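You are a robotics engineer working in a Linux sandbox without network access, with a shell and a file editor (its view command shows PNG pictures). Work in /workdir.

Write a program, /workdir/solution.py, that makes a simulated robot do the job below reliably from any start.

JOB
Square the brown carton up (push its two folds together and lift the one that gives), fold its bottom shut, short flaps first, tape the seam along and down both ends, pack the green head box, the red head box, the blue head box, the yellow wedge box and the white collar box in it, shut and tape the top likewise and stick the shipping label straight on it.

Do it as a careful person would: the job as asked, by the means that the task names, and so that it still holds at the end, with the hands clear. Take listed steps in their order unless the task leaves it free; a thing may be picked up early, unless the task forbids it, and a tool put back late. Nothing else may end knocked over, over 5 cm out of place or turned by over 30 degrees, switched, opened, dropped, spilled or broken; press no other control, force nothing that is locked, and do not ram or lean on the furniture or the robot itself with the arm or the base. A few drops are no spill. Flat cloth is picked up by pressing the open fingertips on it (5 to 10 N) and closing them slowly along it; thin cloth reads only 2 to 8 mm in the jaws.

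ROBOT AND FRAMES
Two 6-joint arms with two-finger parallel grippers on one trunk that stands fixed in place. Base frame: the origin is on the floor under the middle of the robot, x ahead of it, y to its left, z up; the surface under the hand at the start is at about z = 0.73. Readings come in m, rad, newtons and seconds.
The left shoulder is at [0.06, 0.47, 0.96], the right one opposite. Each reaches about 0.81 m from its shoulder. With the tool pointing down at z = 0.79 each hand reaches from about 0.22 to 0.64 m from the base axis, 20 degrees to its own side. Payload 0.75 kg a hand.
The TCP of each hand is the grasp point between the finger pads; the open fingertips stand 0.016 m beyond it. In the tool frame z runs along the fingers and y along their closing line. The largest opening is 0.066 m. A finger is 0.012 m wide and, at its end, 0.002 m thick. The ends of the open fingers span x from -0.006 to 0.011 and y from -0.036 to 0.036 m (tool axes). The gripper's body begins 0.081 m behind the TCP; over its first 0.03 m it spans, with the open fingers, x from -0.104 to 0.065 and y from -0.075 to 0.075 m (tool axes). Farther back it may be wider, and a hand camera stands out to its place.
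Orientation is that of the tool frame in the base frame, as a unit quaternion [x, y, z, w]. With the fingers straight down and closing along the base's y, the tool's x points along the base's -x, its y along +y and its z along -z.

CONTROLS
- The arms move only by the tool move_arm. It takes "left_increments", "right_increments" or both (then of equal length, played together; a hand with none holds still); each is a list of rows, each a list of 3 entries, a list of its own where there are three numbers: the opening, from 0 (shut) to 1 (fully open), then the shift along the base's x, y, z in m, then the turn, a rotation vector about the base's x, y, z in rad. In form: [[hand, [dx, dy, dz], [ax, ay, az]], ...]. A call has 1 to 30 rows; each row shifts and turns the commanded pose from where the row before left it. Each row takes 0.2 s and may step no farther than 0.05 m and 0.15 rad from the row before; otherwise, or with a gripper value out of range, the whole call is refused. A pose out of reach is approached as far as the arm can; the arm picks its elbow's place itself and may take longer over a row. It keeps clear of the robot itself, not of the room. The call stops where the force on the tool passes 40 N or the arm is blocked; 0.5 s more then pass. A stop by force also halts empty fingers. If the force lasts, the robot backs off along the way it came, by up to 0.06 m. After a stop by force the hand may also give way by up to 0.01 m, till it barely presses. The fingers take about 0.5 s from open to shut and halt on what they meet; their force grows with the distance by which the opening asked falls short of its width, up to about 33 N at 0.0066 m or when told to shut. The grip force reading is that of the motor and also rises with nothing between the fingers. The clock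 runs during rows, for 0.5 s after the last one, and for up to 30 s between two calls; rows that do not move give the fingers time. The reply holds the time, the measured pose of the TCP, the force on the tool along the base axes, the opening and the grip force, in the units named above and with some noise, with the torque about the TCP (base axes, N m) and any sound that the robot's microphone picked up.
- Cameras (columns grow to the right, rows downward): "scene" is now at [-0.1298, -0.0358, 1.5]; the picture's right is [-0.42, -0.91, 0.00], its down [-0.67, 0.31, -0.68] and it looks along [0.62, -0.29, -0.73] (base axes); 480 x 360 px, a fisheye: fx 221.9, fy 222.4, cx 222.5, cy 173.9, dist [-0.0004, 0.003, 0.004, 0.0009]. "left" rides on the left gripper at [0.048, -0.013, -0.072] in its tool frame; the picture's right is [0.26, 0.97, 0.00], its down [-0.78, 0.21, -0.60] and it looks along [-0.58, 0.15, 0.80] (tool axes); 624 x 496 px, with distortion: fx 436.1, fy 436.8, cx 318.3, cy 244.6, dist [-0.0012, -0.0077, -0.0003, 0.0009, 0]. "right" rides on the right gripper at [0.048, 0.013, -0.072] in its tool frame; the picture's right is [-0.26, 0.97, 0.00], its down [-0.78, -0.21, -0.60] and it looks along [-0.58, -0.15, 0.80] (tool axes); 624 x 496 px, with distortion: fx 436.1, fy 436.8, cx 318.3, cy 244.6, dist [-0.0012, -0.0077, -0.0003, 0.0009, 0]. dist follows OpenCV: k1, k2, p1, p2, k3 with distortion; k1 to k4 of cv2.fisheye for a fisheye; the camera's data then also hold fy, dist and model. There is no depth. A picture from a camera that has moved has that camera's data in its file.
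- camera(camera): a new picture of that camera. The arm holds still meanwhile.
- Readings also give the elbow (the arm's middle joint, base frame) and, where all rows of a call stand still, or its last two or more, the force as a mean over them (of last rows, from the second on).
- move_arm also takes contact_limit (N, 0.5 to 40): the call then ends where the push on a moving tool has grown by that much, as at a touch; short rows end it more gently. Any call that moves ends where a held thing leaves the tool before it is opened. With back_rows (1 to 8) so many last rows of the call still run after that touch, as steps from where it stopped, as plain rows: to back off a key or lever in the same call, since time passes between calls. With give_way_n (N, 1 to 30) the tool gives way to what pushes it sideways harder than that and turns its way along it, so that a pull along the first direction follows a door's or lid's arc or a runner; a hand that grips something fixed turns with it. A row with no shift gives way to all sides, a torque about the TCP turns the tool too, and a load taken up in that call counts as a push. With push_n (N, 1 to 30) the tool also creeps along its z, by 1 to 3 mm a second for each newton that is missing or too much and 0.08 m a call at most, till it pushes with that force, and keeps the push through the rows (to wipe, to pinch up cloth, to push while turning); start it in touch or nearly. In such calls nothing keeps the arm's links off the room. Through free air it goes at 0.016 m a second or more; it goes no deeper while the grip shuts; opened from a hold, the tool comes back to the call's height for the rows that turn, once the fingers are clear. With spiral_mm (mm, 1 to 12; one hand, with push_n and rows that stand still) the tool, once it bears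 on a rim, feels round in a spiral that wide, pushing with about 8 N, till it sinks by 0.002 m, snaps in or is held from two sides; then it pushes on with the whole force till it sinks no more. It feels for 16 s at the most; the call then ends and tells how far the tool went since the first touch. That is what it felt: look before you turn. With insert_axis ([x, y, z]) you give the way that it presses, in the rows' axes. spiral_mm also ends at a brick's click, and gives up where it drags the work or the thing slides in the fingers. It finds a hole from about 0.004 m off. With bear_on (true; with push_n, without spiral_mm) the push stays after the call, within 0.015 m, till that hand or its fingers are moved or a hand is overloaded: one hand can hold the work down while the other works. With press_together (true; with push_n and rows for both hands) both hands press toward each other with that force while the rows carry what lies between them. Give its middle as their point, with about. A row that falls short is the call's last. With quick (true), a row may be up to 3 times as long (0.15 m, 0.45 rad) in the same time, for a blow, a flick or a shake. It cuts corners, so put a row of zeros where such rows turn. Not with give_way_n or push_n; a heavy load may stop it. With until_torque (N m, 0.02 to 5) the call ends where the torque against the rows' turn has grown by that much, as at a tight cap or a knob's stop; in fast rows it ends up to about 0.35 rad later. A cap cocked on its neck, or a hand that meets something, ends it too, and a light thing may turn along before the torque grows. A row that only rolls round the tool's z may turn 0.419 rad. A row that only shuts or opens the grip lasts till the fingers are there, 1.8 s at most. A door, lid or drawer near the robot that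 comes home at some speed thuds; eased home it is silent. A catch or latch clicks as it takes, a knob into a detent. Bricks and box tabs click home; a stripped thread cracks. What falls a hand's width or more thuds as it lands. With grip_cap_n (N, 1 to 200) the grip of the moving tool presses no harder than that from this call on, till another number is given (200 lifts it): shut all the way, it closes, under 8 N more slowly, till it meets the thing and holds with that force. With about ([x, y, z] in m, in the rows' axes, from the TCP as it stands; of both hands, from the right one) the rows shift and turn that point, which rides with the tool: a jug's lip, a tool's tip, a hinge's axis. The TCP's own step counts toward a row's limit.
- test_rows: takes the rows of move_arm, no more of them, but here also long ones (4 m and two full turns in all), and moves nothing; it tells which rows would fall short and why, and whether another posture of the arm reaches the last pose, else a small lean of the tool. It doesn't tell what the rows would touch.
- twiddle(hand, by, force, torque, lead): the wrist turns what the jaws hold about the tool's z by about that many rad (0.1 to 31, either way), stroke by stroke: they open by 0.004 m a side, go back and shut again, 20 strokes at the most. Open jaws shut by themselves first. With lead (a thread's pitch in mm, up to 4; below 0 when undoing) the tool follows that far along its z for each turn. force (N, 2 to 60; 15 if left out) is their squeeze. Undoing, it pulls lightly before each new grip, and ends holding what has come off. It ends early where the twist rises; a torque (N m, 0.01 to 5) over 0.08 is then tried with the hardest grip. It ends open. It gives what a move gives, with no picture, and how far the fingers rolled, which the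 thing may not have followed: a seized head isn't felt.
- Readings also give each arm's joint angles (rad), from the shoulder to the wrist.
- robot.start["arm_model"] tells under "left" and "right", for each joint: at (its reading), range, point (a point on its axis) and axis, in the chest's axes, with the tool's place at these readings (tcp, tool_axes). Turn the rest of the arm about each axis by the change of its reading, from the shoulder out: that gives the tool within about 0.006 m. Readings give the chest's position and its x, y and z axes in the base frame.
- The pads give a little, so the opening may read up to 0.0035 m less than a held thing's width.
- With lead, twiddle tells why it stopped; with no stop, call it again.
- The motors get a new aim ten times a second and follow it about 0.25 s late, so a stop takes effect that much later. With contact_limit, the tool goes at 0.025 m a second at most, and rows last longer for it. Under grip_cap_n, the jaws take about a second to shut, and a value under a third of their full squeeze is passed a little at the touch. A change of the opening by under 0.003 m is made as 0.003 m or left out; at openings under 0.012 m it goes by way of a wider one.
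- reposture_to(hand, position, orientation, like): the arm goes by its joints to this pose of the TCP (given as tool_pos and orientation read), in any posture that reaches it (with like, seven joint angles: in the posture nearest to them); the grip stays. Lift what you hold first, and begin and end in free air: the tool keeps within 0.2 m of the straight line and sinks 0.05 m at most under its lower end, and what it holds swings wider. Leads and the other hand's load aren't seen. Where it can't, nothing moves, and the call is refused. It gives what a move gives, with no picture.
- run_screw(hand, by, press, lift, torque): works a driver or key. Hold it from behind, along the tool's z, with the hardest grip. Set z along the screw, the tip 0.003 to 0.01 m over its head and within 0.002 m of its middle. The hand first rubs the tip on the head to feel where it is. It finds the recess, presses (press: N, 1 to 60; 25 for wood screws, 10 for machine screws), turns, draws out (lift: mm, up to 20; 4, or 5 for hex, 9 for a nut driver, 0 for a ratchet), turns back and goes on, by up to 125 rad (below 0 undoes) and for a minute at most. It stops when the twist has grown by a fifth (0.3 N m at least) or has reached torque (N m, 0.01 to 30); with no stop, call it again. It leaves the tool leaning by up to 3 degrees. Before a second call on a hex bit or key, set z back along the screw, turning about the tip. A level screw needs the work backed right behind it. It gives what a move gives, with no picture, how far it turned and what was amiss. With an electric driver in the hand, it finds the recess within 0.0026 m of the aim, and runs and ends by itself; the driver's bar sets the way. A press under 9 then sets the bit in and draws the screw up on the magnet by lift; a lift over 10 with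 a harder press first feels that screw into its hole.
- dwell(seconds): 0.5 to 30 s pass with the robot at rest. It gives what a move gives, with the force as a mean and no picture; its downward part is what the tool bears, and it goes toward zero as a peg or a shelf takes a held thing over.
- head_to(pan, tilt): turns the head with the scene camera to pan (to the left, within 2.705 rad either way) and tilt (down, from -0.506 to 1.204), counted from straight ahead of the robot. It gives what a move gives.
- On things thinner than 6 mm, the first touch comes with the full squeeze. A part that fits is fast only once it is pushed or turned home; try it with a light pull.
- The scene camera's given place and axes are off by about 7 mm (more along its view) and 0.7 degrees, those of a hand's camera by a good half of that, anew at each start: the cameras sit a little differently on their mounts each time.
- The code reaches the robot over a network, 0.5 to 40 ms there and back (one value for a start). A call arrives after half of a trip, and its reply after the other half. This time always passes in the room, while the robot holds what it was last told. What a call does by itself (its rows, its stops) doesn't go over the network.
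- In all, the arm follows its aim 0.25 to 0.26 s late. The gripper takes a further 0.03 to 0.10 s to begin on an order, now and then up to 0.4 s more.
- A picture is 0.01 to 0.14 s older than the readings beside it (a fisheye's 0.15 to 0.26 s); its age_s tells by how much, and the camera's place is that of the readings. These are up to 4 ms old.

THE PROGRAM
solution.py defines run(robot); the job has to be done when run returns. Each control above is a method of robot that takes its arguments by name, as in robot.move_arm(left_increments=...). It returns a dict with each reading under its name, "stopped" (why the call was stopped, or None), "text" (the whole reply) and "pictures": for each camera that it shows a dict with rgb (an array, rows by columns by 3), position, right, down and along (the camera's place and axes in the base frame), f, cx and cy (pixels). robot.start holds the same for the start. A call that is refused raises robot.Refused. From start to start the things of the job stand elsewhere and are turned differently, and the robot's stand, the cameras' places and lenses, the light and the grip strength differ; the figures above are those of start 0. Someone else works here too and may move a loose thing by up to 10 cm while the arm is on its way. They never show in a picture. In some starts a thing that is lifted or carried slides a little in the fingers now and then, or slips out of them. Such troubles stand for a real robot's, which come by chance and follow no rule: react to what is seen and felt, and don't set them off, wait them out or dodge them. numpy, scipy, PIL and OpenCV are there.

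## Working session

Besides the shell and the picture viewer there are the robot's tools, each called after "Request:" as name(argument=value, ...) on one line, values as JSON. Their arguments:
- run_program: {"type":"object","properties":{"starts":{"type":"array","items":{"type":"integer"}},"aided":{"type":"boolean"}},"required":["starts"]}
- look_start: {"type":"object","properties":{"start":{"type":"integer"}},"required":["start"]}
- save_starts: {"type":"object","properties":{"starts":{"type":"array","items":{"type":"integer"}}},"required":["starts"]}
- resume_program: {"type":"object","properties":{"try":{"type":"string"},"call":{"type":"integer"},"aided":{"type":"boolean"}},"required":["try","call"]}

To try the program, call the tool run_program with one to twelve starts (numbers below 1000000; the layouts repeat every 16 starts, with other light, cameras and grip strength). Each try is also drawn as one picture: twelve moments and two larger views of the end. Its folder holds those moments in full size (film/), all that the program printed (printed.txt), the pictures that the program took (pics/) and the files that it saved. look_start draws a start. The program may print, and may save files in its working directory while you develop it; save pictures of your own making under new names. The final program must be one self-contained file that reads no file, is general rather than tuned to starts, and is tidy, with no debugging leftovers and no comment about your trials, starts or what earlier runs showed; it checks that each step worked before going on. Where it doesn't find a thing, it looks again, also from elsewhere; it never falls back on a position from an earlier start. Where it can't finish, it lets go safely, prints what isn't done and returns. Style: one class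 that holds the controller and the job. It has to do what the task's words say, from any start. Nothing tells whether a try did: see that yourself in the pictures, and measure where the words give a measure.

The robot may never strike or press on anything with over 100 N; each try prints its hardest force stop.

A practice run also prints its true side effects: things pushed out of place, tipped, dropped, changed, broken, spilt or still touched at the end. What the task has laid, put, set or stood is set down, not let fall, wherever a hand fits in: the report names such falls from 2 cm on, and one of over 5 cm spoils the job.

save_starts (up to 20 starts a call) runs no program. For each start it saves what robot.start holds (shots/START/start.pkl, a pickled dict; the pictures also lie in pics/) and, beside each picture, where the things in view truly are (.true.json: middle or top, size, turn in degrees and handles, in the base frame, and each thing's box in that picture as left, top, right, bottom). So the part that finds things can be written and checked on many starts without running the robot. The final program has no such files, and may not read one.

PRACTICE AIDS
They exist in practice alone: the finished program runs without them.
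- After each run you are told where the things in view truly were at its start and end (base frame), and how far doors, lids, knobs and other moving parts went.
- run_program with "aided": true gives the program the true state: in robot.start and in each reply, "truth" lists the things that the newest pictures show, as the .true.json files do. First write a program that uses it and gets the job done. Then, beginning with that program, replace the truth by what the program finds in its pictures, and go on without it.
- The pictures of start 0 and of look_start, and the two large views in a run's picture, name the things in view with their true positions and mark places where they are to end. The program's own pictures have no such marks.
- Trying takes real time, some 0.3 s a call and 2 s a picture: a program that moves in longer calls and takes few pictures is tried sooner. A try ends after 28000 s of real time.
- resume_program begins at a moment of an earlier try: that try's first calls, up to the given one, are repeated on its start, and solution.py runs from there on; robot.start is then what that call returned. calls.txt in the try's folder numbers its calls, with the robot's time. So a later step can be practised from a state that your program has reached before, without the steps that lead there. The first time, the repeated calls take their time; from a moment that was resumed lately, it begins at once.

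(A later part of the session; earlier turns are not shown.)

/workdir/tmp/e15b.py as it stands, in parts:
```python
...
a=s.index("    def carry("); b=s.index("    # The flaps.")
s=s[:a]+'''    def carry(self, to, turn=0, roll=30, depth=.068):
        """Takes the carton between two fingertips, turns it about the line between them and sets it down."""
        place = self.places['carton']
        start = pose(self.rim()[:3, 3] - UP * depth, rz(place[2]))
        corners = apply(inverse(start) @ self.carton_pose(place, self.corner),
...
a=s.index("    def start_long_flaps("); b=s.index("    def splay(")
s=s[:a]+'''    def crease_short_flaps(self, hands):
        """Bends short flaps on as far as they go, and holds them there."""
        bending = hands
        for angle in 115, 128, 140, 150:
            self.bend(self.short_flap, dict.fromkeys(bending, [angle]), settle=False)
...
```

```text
truly, at the start (base frame, m): brown carton middle [0.398, -0.289, 0.732], turned -117.0 degrees; green head box middle [0.53, 0.081, 0.745], turned -59.0 degrees; brown carton inside top [0.361, -0.27, 0.808], turned -117.0 degrees; red head box middle [0.414, 0.121, 0.746], turned -84.0 degrees; blue head box middle [0.274, -0.026, 0.747], turned 46.0 degrees; yellow wedge box middle [0.453, -0.068, 0.745], turned 75.0 degrees; white collar box middle [0.43, 0.236, 0.744], turned 114.0 degrees; shipping label middle [0.58, -0.177, 0.805], turned -99.0 degrees; brown carton front bottom flap middle [0.321, -0.25, 0.732], turned to 0.0 degrees (shut 90.0, open 0.0); brown carton back wall middle [0.33, -0.422, 0.741], turned to 178.0 degrees (shut 90.0, open 0.0); brown carton back bottom flap middle [0.253, -0.383, 0.741], turned to 0.0 degrees (shut 90.0, open 0.0); brown carton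 left wall middle [0.414, -0.258, 0.738], turned to 2.0 degrees (shut 90.0, open 0.0); brown carton left bottom flap middle [0.341, -0.22, 0.738], turned to 0.0 degrees (shut 90.0, open 0.0); brown carton front top flap middle [0.475, -0.328, 0.732], turned to 0.0 degrees (shut 90.0, open 0.0); brown carton left top flap middle [0.487, -0.295, 0.738], turned to 0.0 degrees (shut 90.0, open 0.0); brown carton back top flap middle [0.407, -0.462, 0.741], turned to 0.0 degrees (shut 90.0, open 0.0)
truly, at the end (base frame, m): brown carton middle [0.377, -0.324, 0.78], turned -80.0 degrees; shipping label middle [0.329, -0.336, 0.83], turned 8.0 degrees; red tape gun middle [0.45, -0.663, 0.759], turned 21.0 degrees; brown carton right wall middle [0.321, -0.45, 0.78], turned to 87.6 degrees (shut 90.0, open 0.0); brown carton back top flap middle [0.264, -0.35, 0.828], turned to 89.8 degrees (shut 90.0, open 0.0); brown carton back wall middle [0.226, -0.356, 0.78], turned to 92.4 degrees (shut 90.0, open 0.0); brown carton front top flap middle [0.339, -0.33, 0.828], turned to 90.3 degrees (shut 90.0, open 0.0)
truly, parts that move: brown carton front bottom flap turns from 90 (shut) to 0 (open) degrees: 0 at the start, 0 to 90.5 on the way, 90 at the end; brown carton back wall turns from 90 (shut) to 0 (open) degrees: 178 at the start, 45 to 178 on the way, 92.4 at the end; brown carton back bottom flap turns from 90 (shut) to 0 (open) degrees: 0 at the start, 0 to 90.5 on the way, 90 at the end; brown carton left wall turns from 90 (shut) to 0 (open) degrees: 2 at the start, 2 to 135.1 on the way, 87.6 at the end; brown carton left bottom flap turns from 90 (shut) to 0 (open) degrees: 0 at the start, 0 to 159.1 on the way, 89.7 at the end; brown carton front top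 flap turns from 90 (shut) to 0 (open) degrees: 0 at the start, -58.4 to 90.5 on the way, 90.3 at the end; brown carton left top flap turns from 90 (shut) to 0 (open) degrees: 0 at the start, 0 to 99.1 on the way, 90 at the end; brown carton back top flap turns from 90 (shut) to 0 (open) degrees: 0 at the start, -61.1 to 90.3 on the way, 89.8 at the end
Trouble with taping the bottom: the tape did not take
Trouble with packing the blue box: the left hand was stopped on its way (stopped in row 7 (left hand): the held thing left the tool; the commanded pose is now the measured one)
Trouble with taping the top: the tape did not take
The carton is packed, taped and labelled.

start 101: the program ran to its end; ended at 1011 s after 555 calls; force stops 0; side effects: none; picture: runs/101_start101/film.png
truly, at the start (base frame, m): green head box middle [0.533, 0.154, 0.745], turned -99.0 degrees; brown carton inside top [0.286, -0.221, 0.808], turned -66.0 degrees; red head box middle [0.471, 0.058, 0.746], turned -2.0 degrees; blue head box middle [0.446, 0.26, 0.747], turned -57.0 degrees; yellow wedge box middle [0.343, 0.164, 0.745], turned 123.0 degrees; white collar box middle [0.334, 0.063, 0.744], turned 112.0 degrees; shipping label middle [0.587, -0.112, 0.805], turned -70.0 degrees; brown carton left wall middle [0.31, -0.172, 0.738], turned to 2.0 degrees (shut 90.0, open 0.0); brown carton left top flap middle [0.386, -0.138, 0.738], turned to 0.0 degrees (shut 90.0, open 0.0); brown carton left bottom flap middle [0.235, -0.205, 0.738], turned to 0.0 degrees (shut 90.0, open 0.0); brown carton front top flap middle [0.404, -0.168, 0.732], turned to 0.0 degrees (shut 90.0, open 0.0); brown carton front bottom flap middle [0.246, -0.239, 0.732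], turned to 0.0 degrees (shut 90.0, open 0.0); brown carton back wall middle [0.386, -0.341, 0.741], turned to 178.0 degrees (shut 90.0, open 0.0); brown carton back top flap middle [0.465, -0.305, 0.741], turned to 0.0 degrees (shut 90.0, open 0.0); brown carton back bottom flap middle [0.307, -0.376, 0.741], turned to 0.0 degrees (shut 90.0, open 0.0); label feeder middle [0.611, -0.103, 0.767], turned -70.0 degrees
truly, at the end (base frame, m): brown carton middle [0.4, -0.338, 0.78], turned -81.0 degrees; brown carton inside top [0.324, -0.35, 0.738], turned -81.0 degrees; white collar box middle [0.363, -0.325, 0.784], turned -78.0 degrees; shipping label middle [0.354, -0.349, 0.83], turned 7.0 degrees; brown carton right top flap middle [0.335, -0.427, 0.82], turned to 96.6 degrees (shut 90.0, open 0.0); brown carton right wall middle [0.342, -0.464, 0.78], turned to 87.4 degrees (shut 90.0, open 0.0); brown carton back top flap middle [0.287, -0.363, 0.828], turned to 90.0 degrees (shut 90.0, open 0.0); red tape gun middle [0.494, -0.612, 0.759], turned 17.0 degrees; brown carton back wall middle [0.249, -0.369, 0.78], turned to 92.6 degrees (shut 90.0, open 0.0); brown carton right bottom flap middle [0.335, -0.427, 0.735], turned to 89.7 degrees (shut 90.0, open 0.0); brown carton front top flap middle [0.362, -0.344, 0.828], turned to 90.3 degrees (shut 90.0, open 0.0)
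truly, parts that move: brown carton left wall turns from 90 (shut) to 0 (open) degrees: 2 at the start, 2 to 135.1 on the way, 87.4 at the end; brown carton left top flap turns from 90 (shut) to 0 (open) degrees: 0 at the start, 0 to 95.6 on the way, 90 at the end; brown carton left bottom flap turns from 90 (shut) to 0 (open) degrees: 0 at the start, 0 to 157.8 on the way, 89.7 at the end; brown carton front top flap turns from 90 (shut) to 0 (open) degrees: 0 at the start, -61.7 to 90.5 on the way, 90.3 at the end; brown carton front bottom flap turns from 90 (shut) to 0 (open) degrees: 0 at the start, 0 to 90.5 on the way, 90 at the end; brown carton back wall turns from 90 (shut) to 0 (open) degrees: 178 at the start, 45 to 178 on the way, 92.6 at the end; brown carton back top flap turns from 90 (shut) to 0 (open) degrees: 0 at the start, -73 to 90.4 on the way, 90 at the end; brown carton back bottom flap turns from 90 (shut) to 0 (open) degrees: 0 at the start, 0 to 90.5 on the way, 90 at the end
The carton is packed, taped and labelled.

start 103: the program ran to its end; ended at 1106 s after 618 calls; force stops 0; side effects: none; picture: runs/101_start103/film.png
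truly, at the start (base frame, m): brown carton middle [0.413, -0.155, 0.732], turned -78.0 degrees; green head box middle [0.484, 0.267, 0.745], turned 22.0 degrees; brown carton inside top [0.372, -0.164, 0.808], turned -78.0 degrees; red head box middle [0.619, 0.153, 0.746], turned -35.0 degrees; blue head box middle [0.327, 0.327, 0.747], turned 151.0 degrees; yellow wedge box middle [0.335, 0.096, 0.745], turned 102.0 degrees; white collar box middle [0.471, 0.087, 0.744], turned 46.0 degrees; shipping label middle [0.59, -0.064, 0.805], turned -79.0 degrees; brown carton left bottom flap middle [0.325, -0.138, 0.738], turned to 0.0 degrees (shut 90.0, open 0.0); brown carton front bottom flap middle [0.328, -0.173, 0.732], turned to 0.0 degrees (shut 90.0, open 0.0); brown carton left wall middle [0.405, -0.121, 0.738], turned to 2.0 degrees (shut 90.0, open 0.0); brown carton left top flap middle [0.486, -0.103, 0.738], turned to 0.0 degrees (shut 90.0, open 0.0); label feeder middle [0.616, -0.059, 0.767], turned -79.0 degrees; brown carton front top flap middle [0.497, -0.137, 0.732], turned to 0.0 degrees (shut 90.0, open 0.0); brown carton back bottom flap middle [0.359, -0.319, 0.741], turned to 0.0 degrees (shut 90.0, open 0.0); brown carton back wall middle [0.444, -0.302, 0.741], turned to 178.0 degrees (shut 90.0, open 0.0)
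truly, at the end (base frame, m): brown carton middle [0.374, -0.211, 0.78], turned -78.0 degrees; shipping label middle [0.331, -0.213, 0.83], turned 12.0 degrees; red tape gun middle [0.419, -0.582, 0.759], turned -4.0 degrees
truly, parts that move: brown carton left bottom flap turns from 90 (shut) to 0 (open) degrees: 0 at the start, 0 to 159.4 on the way, 89.7 at the end; brown carton front bottom flap turns from 90 (shut) to 0 (open) degrees: 0 at the start, 0 to 90.5 on the way, 90.1 at the end; brown carton left wall turns from 90 (shut) to 0 (open) degrees: 2 at the start, 2 to 135.1 on the way, 88.5 at the end; brown carton left top flap turns from 90 (shut) to 0 (open) degrees: 0 at the start, 0 to 100.8 on the way, 90 at the end; brown carton front top flap turns from 90 (shut) to 0 (open) degrees: 0 at the start, -59.2 to 90.7 on the way, 90.3 at the end; brown carton back bottom flap turns from 90 (shut) to 0 (open) degrees: 0 at the start, 0 to 90.8 on the way, 90.1 at the end; brown carton back wall turns from 90 (shut) to 0 (open) degrees: 178 at the start, 45 to 178 on the way, 91.5 at the end; brown carton back top flap turns from 90 (shut) to 0 (open) degrees: 0 at the start, -68.5 to 90.4 on the way, 90 at the end
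The carton is packed, taped and labelled.

start 105: the program ran to its end; ended at 449 s after 297 calls; force stops 1, the hardest at 40 N; side effects: order carton front bottom is still touched; picture: runs/101_start105/film.png
truly, at the start (base frame, m): brown carton middle [0.305, -0.14, 0.732], turned -90.0 degrees; green head box middle [0.407, 0.183, 0.745], turned -96.0 degrees; brown carton inside top [0.263, -0.14, 0.808], turned -90.0 degrees; red head box middle [0.252, 0.174, 0.746], turned -108.0 degrees; blue head box middle [0.4, 0.28, 0.747], turned 20.0 degrees; yellow wedge box middle [0.289, 0.032, 0.745], turned -157.0 degrees; white collar box middle [0.554, 0.098, 0.744], turned -82.0 degrees; shipping label middle [0.535, -0.045, 0.805], turned -90.0 degrees; brown carton left wall middle [0.305, -0.105, 0.738], turned to 2.0 degrees (shut 90.0, open 0.0); brown carton left top flap middle [0.387, -0.105, 0.738], turned to 0.0 degrees (shut 90.0, open 0.0); brown carton front top flap middle [0.391, -0.14, 0.732], turned to 0.0 degrees (shut 90.0, open 0.0); brown carton left bottom flap middle [0.223, -0.105, 0.738], turned to 0.0 degrees (shut 90.0, open 0.0); brown carton back wall middle [0.305, -0.29, 0.741], turned to 178.0 degrees (shut 90.0, open 0.0); brown carton back top flap middle [0.391, -0.29, 0.741], turned to 0.0 degrees (shut 90.0, open 0.0); brown carton back bottom flap middle [0.219, -0.29, 0.741], turned to 0.0 degrees (shut 90.0, open 0.0); label feeder middle [0.561, -0.045, 0.767], turned -90.0 degrees
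truly, at the end (base frame, m): brown carton middle [0.236, 0.564, 0.983], turned -28.0 degrees; green head box middle [0.436, 0.182, 0.745], turned -90.0 degrees; brown carton inside top [0.277, 0.642, 0.984], turned -28.0 degrees; red head box middle [0.259, 0.256, 0.746], turned -119.0 degrees; blue head box middle [0.4, 0.28, 0.747], turned 20.0 degrees; yellow wedge box middle [0.511, 0.206, 0.745], turned -90.0 degrees; white collar box middle [0.562, 0.104, 0.744], turned -59.0 degrees; shipping label middle [0.535, -0.045, 0.805], turned -90.0 degrees; brown carton front bottom flap middle [0.294, 0.588, 1.041], turned to 14.4 degrees (shut 90.0, open 0.0); brown carton back bottom flap middle [0.309, 0.686, 0.984], turned to 52.9 degrees (shut 90.0, open 0.0); brown carton front top flap middle [0.178, 0.549, 0.921], turned to -0.2 degrees (shut 90.0, open 0.0); brown carton left wall middle [0.17, 0.676, 1.016], turned to 87.4 degrees (shut 90.0, open 0.0); brown carton left top flap middle [0.115, 0.661, 0.956], turned to 0.0 degrees (shut 90.0, open 0.0); brown carton back top flap middle [0.21, 0.686, 0.858], turned to -0.3 degrees (shut 90.0, open 0.0); red tape gun middle [0.359, -0.551, 0.759], turned 10.0 degrees
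truly, parts that move: brown carton left wall turns from 90 (shut) to 0 (open) degrees: 2 at the start, 2 to 135.1 on the way, 87.4 at the end; brown carton left top flap turns from 90 (shut) to 0 (open) degrees: 0 at the start, 0 to 0 on the way, 0 at the end; brown carton front top flap turns from 90 (shut) to 0 (open) degrees: 0 at the start, -1.3 to 2.4 on the way, -0.2 at the end; brown carton left bottom flap turns from 90 (shut) to 0 (open) degrees: 0 at the start, 0 to 158.5 on the way, 96 at the end; brown carton back wall turns from 90 (shut) to 0 (open) degrees: 178 at the start, 45 to 178 on the way, 92.6 at the end; brown carton back top flap turns from 90 (shut) to 0 (open) degrees: 0 at the start, -1.2 to 8.4 on the way, -0.3 at the end; brown carton back bottom flap turns from 90 (shut) to 0 (open) degrees: 0 at the start, 0 to 90.7 on the way, 52.9 at the end; brown carton front bottom flap turns from 90 (shut) to 0 (open) degrees: 0 at the start, 0 to 35.9 on the way, 14.4 at the end
Trouble with laying the things out: a move was cut short (stopped in row 3 (left hand): the held thing left the tool; the commanded pose is now the measured one)
Trouble with folding the bottom shut: a move was cut short (stopped in row 3 (left hand): the force on the tool passed its limit at 40 N (the readings are from after the stop); the commanded pose is now the measured one)
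Trouble with folding the bottom shut: the carton is not to be seen
Trouble with folding the bottom shut: the carton is not to be seen
Trouble with folding the bottom shut: the carton is not to be seen
Trouble with folding the bottom shut: the carton is not to be seen
Not done: folding the bottom shut, taping the bottom, standing the carton upright, packing the green box, packing the red box, packing the blue box, packing the yellow box, packing the white box, folding the top shut, taping the top, sticking the label on, putting the tape gun back

start 107: the program ran to its end; ended at 1033 s after 577 calls; force stops 0; side effects: none; picture: runs/101_start107/film.png
truly, at the start (base frame, m): green head box middle [0.271, 0.143, 0.745], turned 64.0 degrees; brown carton inside top [0.313, -0.19, 0.808], turned -90.0 degrees; red head box middle [0.396, 0.239, 0.746], turned -152.0 degrees; blue head box middle [0.495, 0.184, 0.747], turned -109.0 degrees; yellow wedge box middle [0.372, 0.081, 0.745], turned 104.0 degrees; white collar box middle [0.49, 0.09, 0.744], turned 6.0 degrees; shipping label middle [0.585, -0.095, 0.805], turned -90.0 degrees; brown carton front top flap middle [0.441, -0.19, 0.732], turned to 0.0 degrees (shut 90.0, open 0.0); brown carton left top flap middle [0.437, -0.155, 0.738], turned to 0.0 degrees (shut 90.0, open 0.0); brown carton back top flap middle [0.441, -0.34, 0.741], turned to 0.0 degrees (shut 90.0, open 0.0); brown carton left wall middle [0.355, -0.155, 0.738], turned to 2.0 degrees (shut 90.0, open 0.0); brown carton back wall middle [0.355, -0.34, 0.741], turned to 178.0 degrees (shut 90.0, open 0.0); brown carton left bottom flap middle [0.273, -0.155, 0.738], turned to 0.0 degrees (shut 90.0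, open 0.0); brown carton front bottom flap middle [0.269, -0.19, 0.732], turned to 0.0 degrees (shut 90.0, open 0.0); brown carton back bottom flap middle [0.269, -0.34, 0.741], turned to 0.0 degrees (shut 90.0, open 0.0); label feeder middle [0.611, -0.095, 0.767], turned -90.0 degrees
truly, at the end (base frame, m): brown carton middle [0.366, -0.22, 0.78], turned -80.0 degrees; white collar box middle [0.326, -0.208, 0.783], turned -80.0 degrees; shipping label middle [0.32, -0.231, 0.83], turned 6.0 degrees; red tape gun middle [0.416, -0.605, 0.759], turned 10.0 degrees
truly, parts that move: brown carton front top flap turns from 90 (shut) to 0 (open) degrees: 0 at the start, -60.1 to 90.5 on the way, 90.3 at the end; brown carton left top flap turns from 90 (shut) to 0 (open) degrees: 0 at the start, -0.4 to 102.3 on the way, 90 at the end; brown carton back top flap turns from 90 (shut) to 0 (open) degrees: 0 at the start, -62.1 to 90.4 on the way, 90.1 at the end; brown carton left wall turns from 90 (shut) to 0 (open) degrees: 2 at the start, 2 to 135.1 on the way, 87.5 at the end; brown carton back wall turns from 90 (shut) to 0 (open) degrees: 178 at the start, 45 to 178 on the way, 92.5 at the end; brown carton left bottom flap turns from 90 (shut) to 0 (open) degrees: 0 at the start, 0 to 158.7 on the way, 89.7 at the end; brown carton front bottom flap turns from 90 (shut) to 0 (open) degrees: 0 at the start, 0 to 90.5 on the way, 90 at the end; brown carton back bottom flap turns from 90 (shut) to 0 (open) degrees: 0 at the start, 0 to 90.5 on the way, 90 at the end
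Trouble with packing the green box: the left hand was stopped on its way (stopped in row 9 (left hand): the held thing left the tool; the commanded pose is now the measured one)
The carton is packed, taped and labelled.
```

View /workdir/runs/101_start99/film.png

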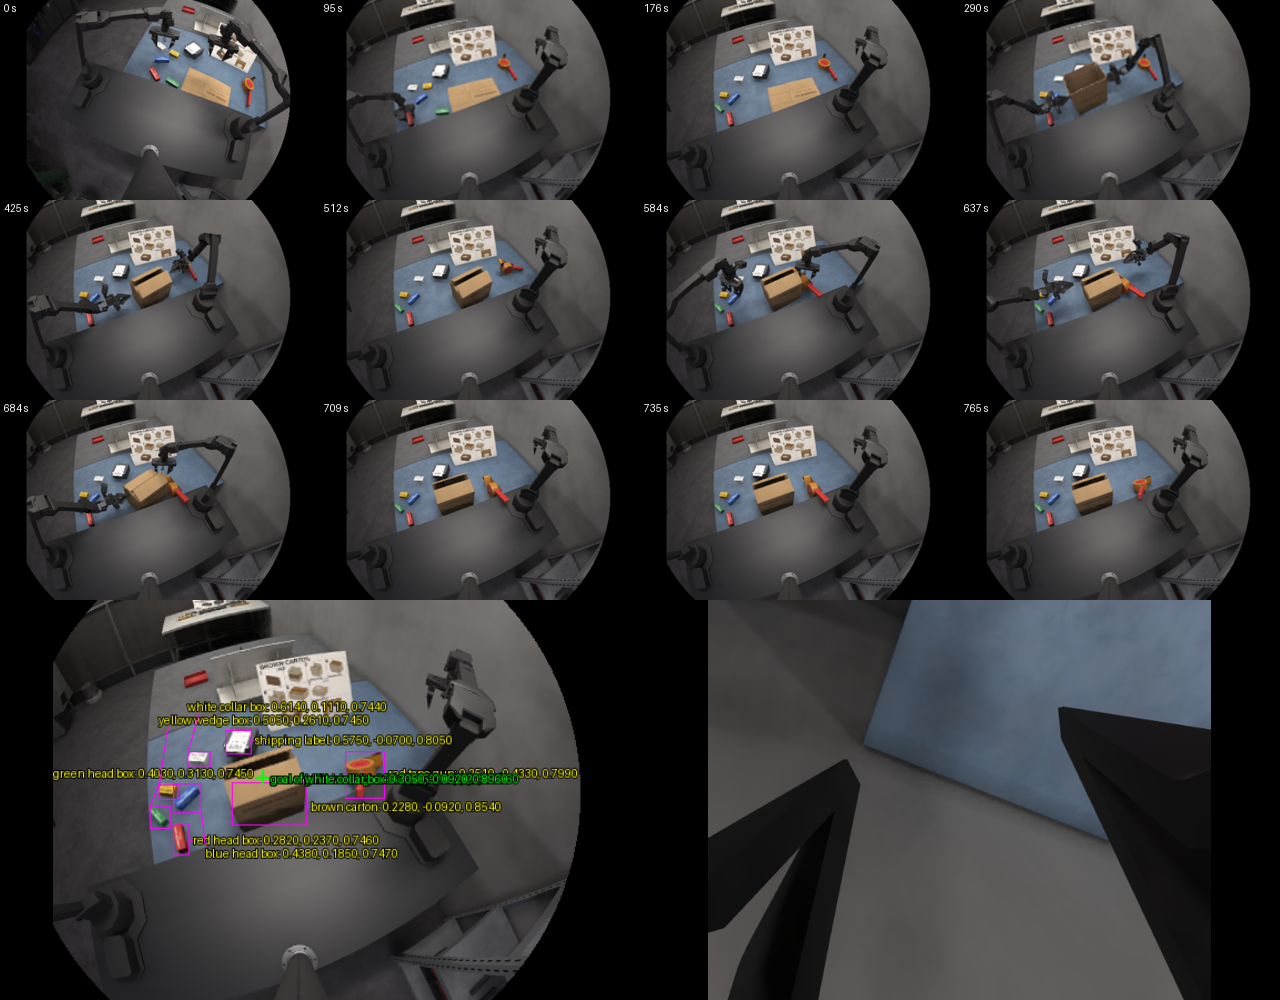

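```bash
cd /workdir; ls runs/101_start99/pics/*.png | tail -32 | xargs -n1 basename | tr '\n' ' '; cat tmp/pic.py; cat tmp/slips.py; python3 tmp/slips.py 100 | cut -c1-200;  python3 tmp/slips.py 099 | cut -c1-200; python3 tmp/slips.py 098 | cut -c1-200
```

```text
392_left.png 395_scene.png 397_scene.png 399_scene.png 400_left.png 409_scene.png 414_scene.png 416_scene.png 417_left.png 428_scene.png 430_right.png 431_scene.png 435_scene.png 437_right.png 439_right.png 440_scene.png 442_scene.png 444_right.png 446_right.png 447_scene.png 449_scene.png 451_right.png 453_right.png 454_scene.png 456_scene.png 458_right.png 460_right.png 461_scene.png 463_scene.png 465_right.png 467_right.png 470_scene.png """pic.py cols scale run:n ... : montage of pictures by the harness's call numbers"""
import sys; sys.path.insert(0,'/workdir/dev')
from h import *
cols,sc=int(sys.argv[1]),float(sys.argv[2]); o=[]; C={}
for a in sys.argv[3:]:
    run,ns=a.split(':'); L=C.get(run) or C.setdefault(run,{c[0]:c for c in load(run)})
    for n in ns.split(','):
        for cam,p in L[int(n)][3].get('pictures',{}).items():
            im=p['rgb'][...,::-1]
            im=im[::-1,::-1] if cam!='scene' else im[60:300,70:390]
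            im=cv2.resize(im,(int(624*sc),int(480*sc)),interpolation=cv2.INTER_AREA if cam!='scene' else cv2.INTER_CUBIC); im=np.clip(im*min(2.2,max(1,235/np.percentile(im,99))),0,255).astype(np.uint8)
            cv2.putText(im,f'{run[4:]}:{n}',(3,14),0,.5,(0,255,255)); o.append(im)
o+=[o[0]*0]*(-len(o)%cols); cv2.imwrite('/workdir/tmp/a.png',np.vstack([np.hstack(o[i:i+cols]) for i in range(0,len(o),cols)]))
import sys; sys.path.insert(0,'/workdir/dev')
from h import *
import re
for d in sorted(sum((glob.glob(f'/workdir/runs/{a}*') for a in sys.argv[1:]),[])):
    run=os.path.basename(d); txt=open(d+'/printed.txt').read(); L=load(run); steps=re.findall(r'== step (\d+) .*@(\d+)',txt); o=[]; lastn=-9
    for i,(n,name,kw,r) in enumerate(L):
        if 'left the tool' in (r.get('stopped') or '') and n>lastn+3:
            lastn=n; hand='left' if 'left hand' in r['stopped'] else 'right'; p=np.array(r[hand+'_tool_pos']); T={t['name']:t for t in L[min(i+2,len(L)-1)][3].get('truth',[])}
            T0={t['name']:t for t in L[i-1][3].get('truth',[])}; p0=np.array([c for c in L[:i] if hand+'_tool_pos' in c[3]][-1][3][hand+'_tool_pos'])
            ks=[k for k in (*BOXES,'gun','label') if NAMES[k] in T0]; k=min(ks,key=lambda k:np.linalg.norm(T0[NAMES[k]]['centre']-p0)) if ks else '?'
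            t=T.get(NAMES.get(k)); st=max([int(s) for s,m in steps if int(m)<n],default=-1)+1
            o.append(f"[{n} s{st} {k} tool({f(p)}) -> {t and f(t['centre'])} tilt {t and t.get('tilt')}]")
    print(run[1:].replace('start',''),'last',steps[-1][0] if steps else None,*o)
00_80 last 15
00_81 last 15
00_82 last 15 [621 s13 gun tool(436 -654 882) -> 415 -715 759 tilt 0]
00_84 last 15
00_85 last 15
00_86 last 15 [425 s9 blue tool(386 250 827) -> 378 248 747 tilt 0]
00_88 last 11
00_90 last 3
00_92 last 15
00_93 last 15
00_94 last 15
00_95 last 12 [573 s13 gun tool(425 -521 839) -> 436 -519 759 tilt 0]
99_64 last 15
99_65 last 15 [430 s11 white tool(477 212 852) -> 480 256 770 tilt 90]
99_66 last 3
99_67 last 15
99_68 last 8
99_70 last 3
99_71 last 15
99_73 last 15
99_75 last 15
99_76 last 3
99_77 last 3
99_78 last 3
98_48 last 15
98_49 last 15 [424 s5 gun tool(386 -524 824) -> 403 -515 759 tilt 0] [535 s7 green tool(591 139 814) -> 579 135 745 tilt 0] [556 s7 green tool(589 136 815) -> 579 131 745 tilt 0]
98_50 last 3
98_52 last 3
98_53 last 15 [232 s5 gun tool(497 -626 862) -> 493 -627 759 tilt 0]
98_54 last 12 [262 s5 gun tool(434 -596 957) -> 455 -676 759 tilt 0] [366 s7 green tool(475 77 886) -> 583 148 745 tilt 180] [451 s10 yellow tool(480 -25 937) -> 567 25 745 tilt 0] [487 s10 yellow too
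98_55 last 3
98_56 last 12
98_58 last 15
98_60 last 15
98_62 last 4 [279 s5 gun tool(338 -381 1040) -> None tilt None]
98_63 last 3
```

```bash
cd /workdir && ls runs/101_start99/pics/*.png | xargs -n1 basename | awk -F_ '$1>=270 && $1<=400' | tr '\n' ' '; sed -n '270,345p' runs/101_start99/calls.txt | grep -v move_arm | tr '\n' ';'
```

```text
276_scene.png 278_scene.png 279_left.png 287_scene.png 289_right.png 302_scene.png 308_scene.png 310_scene.png 311_left.png 312_scene.png 314_right.png 328_scene.png 333_scene.png 335_scene.png 336_left.png 337_scene.png 339_scene.png 341_right.png 343_right.png 345_right.png 353_right.png 361_right.png 362_scene.png 364_scene.png 366_right.png 368_right.png 369_scene.png 371_scene.png 373_right.png 377_left.png 379_left.png 381_right.png 382_scene.png 385_scene.png 387_right.png 390_left.png 392_left.png 395_scene.png 397_scene.png 399_scene.png 400_left.png 270 452.1 s camera;271 453.2 s reposture_to;274 461.7 s reposture_to;276 464.8 s camera;278 469.9 s camera;279 470.0 s camera;280 472.2 s camera;282 476.3 s camera;291 494.7 s dwell;295 501.0 s camera;296 502.1 s reposture_to;298 507.4 s reposture_to;300 512.4 s camera;302 517.7 s camera;303 517.9 s camera;304 520.7 s camera;306 526.5 s camera;308 529.6 s camera;310 533.4 s camera;312 535.4 s camera;318 542.1 s reposture_to;320 543.5 s camera;326 550.0 s reposture_to;328 551.2 s camera;329 552.0 s camera;331 557.0 s camera;333 559.9 s camera;335 563.4 s camera;336 564.3 s camera;338 568.5 s camera;340 571.6 s camera;342 575.0 s reposture_to;344 577.2 s camera;
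```

```bash
cd /workdir && cat > tmp/up.py <<'E'
"""up.py cols scale RUN n1,n2.. : montage from a run's pics folder"""
import sys,glob,cv2,numpy as np
cols,sc=int(sys.argv[1]),float(sys.argv[2]); o=[]
for run,ns in zip(sys.argv[3::2],sys.argv[4::2]):
  for n in ns.split(','):
    for p in sorted(glob.glob(f'/workdir/runs/{run}/pics/{int(n):03d}_*.png')):
        im=cv2.imread(p); scene='scene' in p
        im=im[40:200,130:345] if scene else im[::-1,::-1]
        im=cv2.resize(im,(int(624*sc),int(480*sc)),interpolation=cv2.INTER_CUBIC if scene else cv2.INTER_AREA); im=np.clip(im*min(2.2,max(1,235/np.percentile(im,99))),0,255).astype(np.uint8)
        cv2.putText(im,f'{run[9:]}:{n}',(3,14),0,.5,(0,255,255)); o.append(im)
o+=[o[0]*0]*(-len(o)%cols); cv2.imwrite('/workdir/tmp/a.png',np.vstack([np.hstack(o[i:i+cols]) for i in range(0,len(o),cols)]))
E
python3 tmp/up.py 4 .52 101_start99 289,302,312,314,328,339,341,345
```

```text
(no output)
```

View /workdir/tmp/a.png

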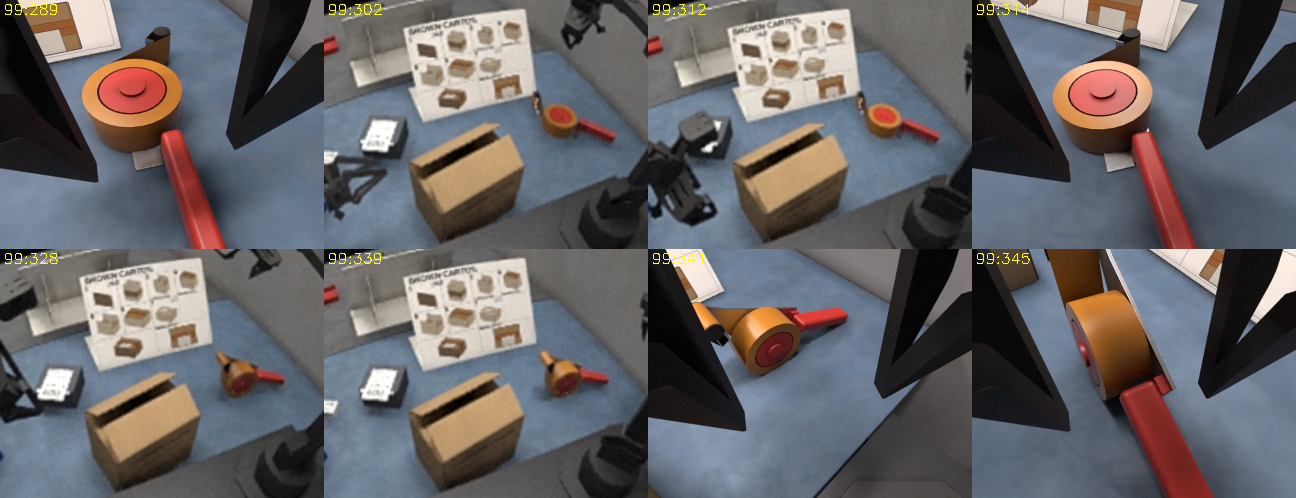

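```bash
cd /workdir; ls; wc -l src/*.py; cat mk.sh
```

```text
clean.py
dev
f.sh
fl.sh
g.sh
mk.sh
mont.py
p.sh
pics
q.sh
runs
shots
solution.py
src
start0
t.sh
tmp
tools_view.py
v.sh
z.sh
    52 src/00_head.py
   170 src/10_geom.py
   132 src/20_kin.py
   278 src/30_vis.py
   242 src/40_ctrl.py
   210 src/50_see.py
   205 src/60_boxes.py
   152 src/70_square.py
   268 src/75_flaps.py
   156 src/80_tape.py
    50 src/85_pack.py
   127 src/90_label.py
   154 src/95_job.py
  2196 total
#!/bin/bash
cat /workdir/src/*.py > /workdir/dev/real.py
```

```bash
cd /workdir; cat src/75_flaps.py
```

```text
    # Moving the squared carton.

    def carry(self, to, turn=0, roll=30, depth=.068):
        """Takes the carton between two fingertips, turns it about the line between them and sets it down."""
        place = self.places['carton']
        start = pose(self.rim()[:3, 3] - UP * depth, rz(place[2]))
        beside = shifted(start, UP * .02)
        corners = apply(inverse(start) @ self.carton_pose(place, self.corner),
                        np.vstack(carton_parts(self.corner, self.upper, self.lower)))
        shares = np.linspace(0, 1, 19)
        course = [flat(place + share * (to - place), TABLE - (corners @ rx(turn * share)[2]).min() + .025) for share in shares]
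        course[-1] = end = shifted(course[-1], -UP * .029)

        def finger(hand, frame, angle, out, yaw, twist):
            s = SIDE[hand]
            return frame @ tip_at(X * s * (LENGTH / 2 + .0045 + out), aim(90 + 90 * s - yaw, 82, -s * (roll + twist + angle)))

        def squeeze(frame):
            return {hand: frame[:3, 0] * -10 * s for hand, s in SIDE.items()}

        def comfort(hand, yaw, twist, bend):
            held = [finger(hand, frame, turn * share, 0, yaw, twist) for frame, share in zip(course[::2], shares[::2])]
            free = [finger(hand, beside, 0, .03, yaw, twist), finger(hand, start, 0, .008, yaw, twist),
                    *held, finger(hand, end, turn, .03, yaw, twist)]
            ease = min(self.ease(hand, free, bend=bend), self.ease(hand, held, bend=bend, push=squeeze(end)[hand]))
            return min(ease, .1) - abs(yaw) / 700 - abs(twist) / 1000

        def hands(frame, angle, out=0.):
            return {hand: finger(hand, frame, angle, out, *ways[hand][:2]) for hand in HANDS}

        yaws = {'left': range(0, 13 if turn else 19, 3), 'right': [0]}
        ways = {hand: max(product(yaws[hand], (0, -12, 12), (1, -1)), key=lambda way: comfort(hand, *way)) for hand in HANDS}
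        print('#ways', ways, [round(comfort(hand, *ways[hand]), 2) for hand in HANDS])
        for hand, frame in hands(beside, 0, .03).items():
            self.grip[hand] = 0.
            self.go(hand, frame, bend=ways[hand][2])
        self.glide(hands(start, 0, .008), speed=.1)
        self.settle(*HANDS)
        self.glide(hands(start, 0), speed=.03, push=squeeze(start), wait=1)
        REP('squeezed')
        self.glide({hand: [hands(frame, turn * share)[hand] for frame, share in zip(course, shares)] for hand in HANDS},
                   speed=.08, turn=.4, push={hand: [squeeze(frame)[hand] for frame in course] for hand in HANDS})
        REP('down')
        self.places['carton'], self.lying = to.copy(), False
        if turn:
            self.corner, self.upper, self.lower = 180 - self.corner, self.lower[[2, 1, 0, 3]], self.upper[[2, 1, 0, 3]]
            self.taped[:] = False
        self.glide(hands(end, turn, .03), speed=.05)
        self.move(hands(shifted(end, UP * .06), turn, .04))
        self.check_carton('the carton did not come to stand')

    def nudge(self, to):
        """Pushes the upright carton to the right by its left end wall, as far toward a place as one hand can."""
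        place = self.places['carton']
        shift = to - place
        swerve = np.clip(wrap(bearing(shift) - (place[2] + to[2]) / 2, 180), -4, 4)
        track = [place]
        for share in np.linspace(0, 1, 11)[1:]:
            heading = place[2] + shift[2] * share + 6 * swerve * share * (1 - share)
            step = rz((heading + track[-1][2]) / 2)[:2, 0] * np.hypot(*shift[:2]) / 10
            track.append(np.r_[track[-1][:2] - step, heading])
        push = flat(to)[:3, 0] * -5

        def behind(place, axes, out=0.):
            return flat(place) @ tip_at((LENGTH / 2 + .008 + out, 0, .068 + out), axes)

        def reached(hand, axes):
            return list(takewhile(lambda place: self.ease(hand, [behind(place, axes, .018)], opening=JAW) > 0
                                  and self.ease(hand, [behind(place, axes)], opening=JAW, push=push) > 0, track))

        ways = [(hand, rx(lean) @ aim(180, tilt)) for hand, tilt, lean in NUDGING]
        hand, axes = max(ways, key=lambda way: len(reached(*way)))
        track = reached(hand, axes)
        print('#nudge', hand, axes[:, 2].round(2), len(track))
        require(len(track) > 1, 'the carton cannot be pushed')
        self.park(OTHER[hand])
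        self.grip[hand] = 1.
        self.go(hand, behind(place, axes, .018))
        self.settle(hand, within=.003, tries=2)
        self.glide({hand: [behind(place, axes) for place in track]}, speed=.05, push={hand: push})
        self.places['carton'] = track[-1]
        self.settle(hand, within=.004, tries=1)
        self.glide({hand: behind(track[-1], axes, .018)}, speed=.1)
        self.check_carton('the carton is not where it was pushed')

    def swing(self, to):
        """Pushes one end of the upright carton across, if it is well off the middle line of a place and within reach."""
        frame = flat(self.places['carton'])
        miss, end = max(((apply(inverse(frame) @ flat(to), X * end)[1], end) for end in (-.08, .08)), key=lambda m: abs(m[0]))
        side = -np.sign(miss)

        def beside(axes, out):
            return frame @ tip_at((end, side * (WIDTH / 2 + .006 + out), .07), axes)

        def comfort(hand, axes):
            return min(self.ease(hand, [beside(axes, .018)], self.obstacles()),
                       self.ease(hand, [beside(axes, -abs(miss))], self.obstacles('carton')))

        hand, axes = max(((hand, rx(-side * lean) @ aim(toward, tilt)) for hand in HANDS for lean in (4, 14, 25)
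                          for toward in (0, 180) for tilt in (10, 30, 45)), key=lambda way: comfort(*way))
        if abs(miss) < .02 or comfort(hand, axes) < 0:
            return
        print('#swing', hand, axes[:, 2].round(2), round(miss, 3), end, round(comfort(hand, axes), 2))
        self.park(OTHER[hand])
        self.grip[hand] = 0.
        self.go(hand, beside(axes, .018))
        self.settle(hand, within=.003, tries=2)
        self.glide({hand: beside(axes, -abs(miss))}, speed=.04, push={hand: frame[:3, 1] * -3 * side})
        self.glide({hand: shifted(beside(axes, .018 - abs(miss)), UP * .04)}, speed=.08)
        self.places['carton'] = self.places['carton'] + np.r_[frame[:2, 1] * miss / 2, np.degrees(miss / end) / 2]
        self.park(hand)
        self.check_carton('the carton is not where it was pushed')

    # The flaps. The left hand works on the left short flap and the near long one, the right hand on the others.

    def short_flap(self, hand, angle):
        """The pose of a fingertip on the outside of a short flap, and its force."""
        s, rim = SIDE[hand], self.rim()
        point = (s * (LENGTH / 2 + .002 - .03 * sin(angle) + .004 * cos(angle)), .022 if self.packed else .006,
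                 .03 * cos(angle) + .003 * sin(angle) - .004)
        force = rim[:3, :3] @ (-s * cos(angle), 0, -sin(angle)) * max(angle, 0) / 15
        return rim @ tip_at(point, aim(90 + 90 * s, np.interp(angle, (0, 90, 130), (35, 20, 0)), -90 * s)), force

    def long_flap(self, hand, angle):
        """The same for a long flap; while that is steep, its edge meets the side of the finger."""
        s, rim = SIDE[hand], self.rim()
        point = (-s * (np.interp(angle, (20, 50), (.035, 0)) if self.packed else .008),
                 s * (WIDTH / 2 - .045 * sin(angle) + .006 * cos(angle) + .00045 * max(0, 30 - angle)),
                 .045 * cos(angle) + .004 * sin(angle))
        force = rim[:3, :3] @ (0, -s * cos(angle), -sin(angle)) * np.interp(angle, (-15, 20, 80, 90), (0, 3.5, 7, 14))
        toward = 180 if hand == 'left' else np.interp(angle, (50, 85), (0, 18))  # leaves the near flap room to swing
        return rim @ tip_at(point, aim(toward, np.interp(angle, (-60, 10), (32, 45)))), force

    def inside_flap(self, hand, angle):
        """The same for a fingertip that bends a long flap outward by an angle."""
        s, rim = SIDE[hand], self.rim()
        point = (0, s * (WIDTH / 2 + .002 + .047 * sin(angle) - .006 * cos(angle)), .047 * cos(angle) + .003 * sin(angle))
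        force = rim[:3, :3] @ (0, s * cos(angle), -sin(angle)) * max(angle + 12, 0) / 12
        return rim @ tip_at(point, aim(90 + 90 * s, 32)), force

    def end_wall(self, hand, angle):
        """The same for a fingertip that keeps the empty carton from sliding while the flap across from it is folded."""
        s, rim = SIDE[hand], self.rim()
        point = (s * (LENGTH / 2 + .006 + .0006 * max(0, -angle)), .006, -.02)
        return rim @ tip_at(point, aim(90 + 90 * s, 35, -90 * s)), rim[:3, 0] * -s * np.interp(angle, *BRACING)

    def near_wall(self, _, angle):
        rim, point = self.rim(), (-.002, WIDTH / 2 + .007 + .0006 * max(0, -angle), -.02)
        return rim @ tip_at(point, aim(232, 55)), rim[:3, 1] * -np.interp(angle, *BRACING)

    def reach_flaps(self, finger, angles, brace=None):
        frames = {hand: finger(hand, angle)[0] for hand, angle in angles.items()}
        if brace:
            frames.update({OTHER[hand]: brace(OTHER[hand], -20)[0] for hand in angles})
        for hand, frame in frames.items():
            self.grip[hand] = 0.
            self.go(hand, shifted(frame, UP * .06), room=.015)
        self.glide(frames, speed=.1)
        self.settle(*frames, within=.003, tries=2)
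        self.bending.update({hand: [finger, angle, angle] for hand, angle in angles.items()})

    def bend(self, finger, angles, brace=None, settle=True):
        """Takes fingertips through lists of flap angles; if there is one only, the other may brace the carton."""
        steps = {hand: [finger(hand, angle) for angle in course] for hand, course in angles.items()}
        if brace:
            steps.update({OTHER[hand]: [brace(OTHER[hand], angle) for angle in course] for hand, course in angles.items()})
        self.glide({hand: [frame for frame, _ in course] for hand, course in steps.items()}, speed=.06,
                   push={hand: [force for _, force in course] for hand, course in steps.items()})
        for hand, course in angles.items():
            self.bending[hand][2] = course[-1]
        if settle:
            self.settle(*angles, within=.005, tries=2)
        REP(str({h: round(a[-1]) for h, a in angles.items()}))

    def lift_off(self, *hands):
        self.bending = {hand: way for hand, way in self.bending.items() if hand not in hands}
        self.glide({hand: shifted(self.goal[hand], UP * .06) for hand in hands}, speed=.1)

    def rest(self, seconds):
        self.reply = self.robot.dwell(seconds=seconds)

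    def crease_short_flaps(self, *hands):
        """Bends short flaps on as far as they go, and holds them there."""
        free = hands
        for angle in 115, 128, 140, 150:
            self.bend(self.short_flap, dict.fromkeys(free, [angle]), settle=False)
            free = [hand for hand in free if np.linalg.norm(self.reply[hand + '_wrist_force']) < 17]
            if not free:
                break
        self.settle(*free, within=.005, tries=1)
        depth = self.rim()[2, 3] - max(apply(self.tool(hand), TIP)[2] for hand in hands)
        require(self.packed or depth > .0175, 'a short flap does not go down')
        self.rest(20)
        self.bend(self.short_flap, dict.fromkeys(hands, (115, 95, 80)), settle=False)
        self.lift_off(*hands)

    def fold_short_flaps(self):
        """Creases the short flaps so far that they stay down.

        The empty carton is light, so each is folded against the other hand. In the packed carton the left flap
        has no room to be creased, and is held till a long flap lies over it.
        """
        def fold(hands, brace=None):
            for course in (0, 15, 30, 45), (60, 75, 90, 100):
                self.bend(self.short_flap, dict.fromkeys(hands, course), brace)

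        if self.packed:
            self.reach_flaps(self.short_flap, dict.fromkeys(HANDS, -20))
            fold(HANDS)
            self.crease_short_flaps('right')
        else:
            for hand, other in OTHER.items():
                self.reach_flaps(self.short_flap, {hand: -20}, self.end_wall)
                fold([hand], self.end_wall)
                self.bend(self.short_flap, {hand: (80, 60, 45)}, settle=False)
                self.glide({other: self.end_wall(other, -20)[0]})
                self.lift_off(*HANDS)
                self.upper[2 + SIDE[hand]] = SPRUNG_BACK
                self.see_carton(doubt=.01)
            self.reach_flaps(self.short_flap, dict.fromkeys(HANDS, 30))
            self.bend(self.short_flap, dict.fromkeys(HANDS, (50, 70, 85, 100)))
            self.crease_short_flaps(*HANDS)
        self.upper[[1, 3]] = 92

    def fold_long_flap(self, hand, brace=None):
        """Folds a long flap and holds it shut."""
        outside = min(self.upper[1 + SIDE[hand]] - 15, 20)
        self.reach_flaps(self.long_flap, {hand: outside}, brace)
        for course in np.linspace(outside, 20, 5), (35, 52):
            self.bend(self.long_flap, {hand: course}, brace)
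        if brace:  # the short flaps now give way, and the fingertip must not shoot on to the seam
            self.trim[hand][:2] = 0
        self.bend(self.long_flap, {hand: (60, 75)}, brace, settle=not brace)
        self.bend(self.long_flap, {hand: [90]}, brace, settle=False)
        self.upper[1 + SIDE[hand]] = 90

    def shut_flaps(self):
        if max(self.upper[[0, 2]]) < SPRUNG_BACK:
            self.fold_short_flaps()
        self.see_carton(doubt=.012)
        braced = not self.packed and self.upper[0] < SPRUNG_BACK
        self.fold_long_flap('right', self.near_wall if braced else None)
        if braced:
            self.glide({'left': self.near_wall('left', -30)[0]})
        self.lift_off('left')
        self.see_carton(doubt=.02)
        self.fold_long_flap('left')
        self.rest(10)
        self.upper[[0, 2]] = SPRUNG_BACK
        self.bend(self.long_flap, dict.fromkeys(HANDS, (70, 45)), settle=False)
        self.bending = {}
        self.glide({hand: [shifted(self.goal[hand], UP * .05 + self.rim()[:3, 0] * s * out) for out in (0, .1)]
                    for hand, s in SIDE.items()}, speed=.1)
        self.inspect_carton('the carton is not where its flaps were folded')
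        require(min(self.upper[[0, 2]]) >= SPRUNG_BACK, 'the long flaps do not stay folded')

    def splay(self):
        """Bends the long flaps outward, out of the way of the hand that packs."""
        self.reach_flaps(self.inside_flap, dict.fromkeys(HANDS, -18))
        for course in (0, 15), (25, 35), (45, 56):
            self.bend(self.inside_flap, dict.fromkeys(HANDS, course))
        self.rest(12)
        self.bend(self.inside_flap, dict.fromkeys(HANDS, (40, 20, 5)), settle=False)
        self.lift_off(*HANDS)
        self.upper[[0, 2]] = -34
        self.park()
        self.see_carton(doubt=.012)
```

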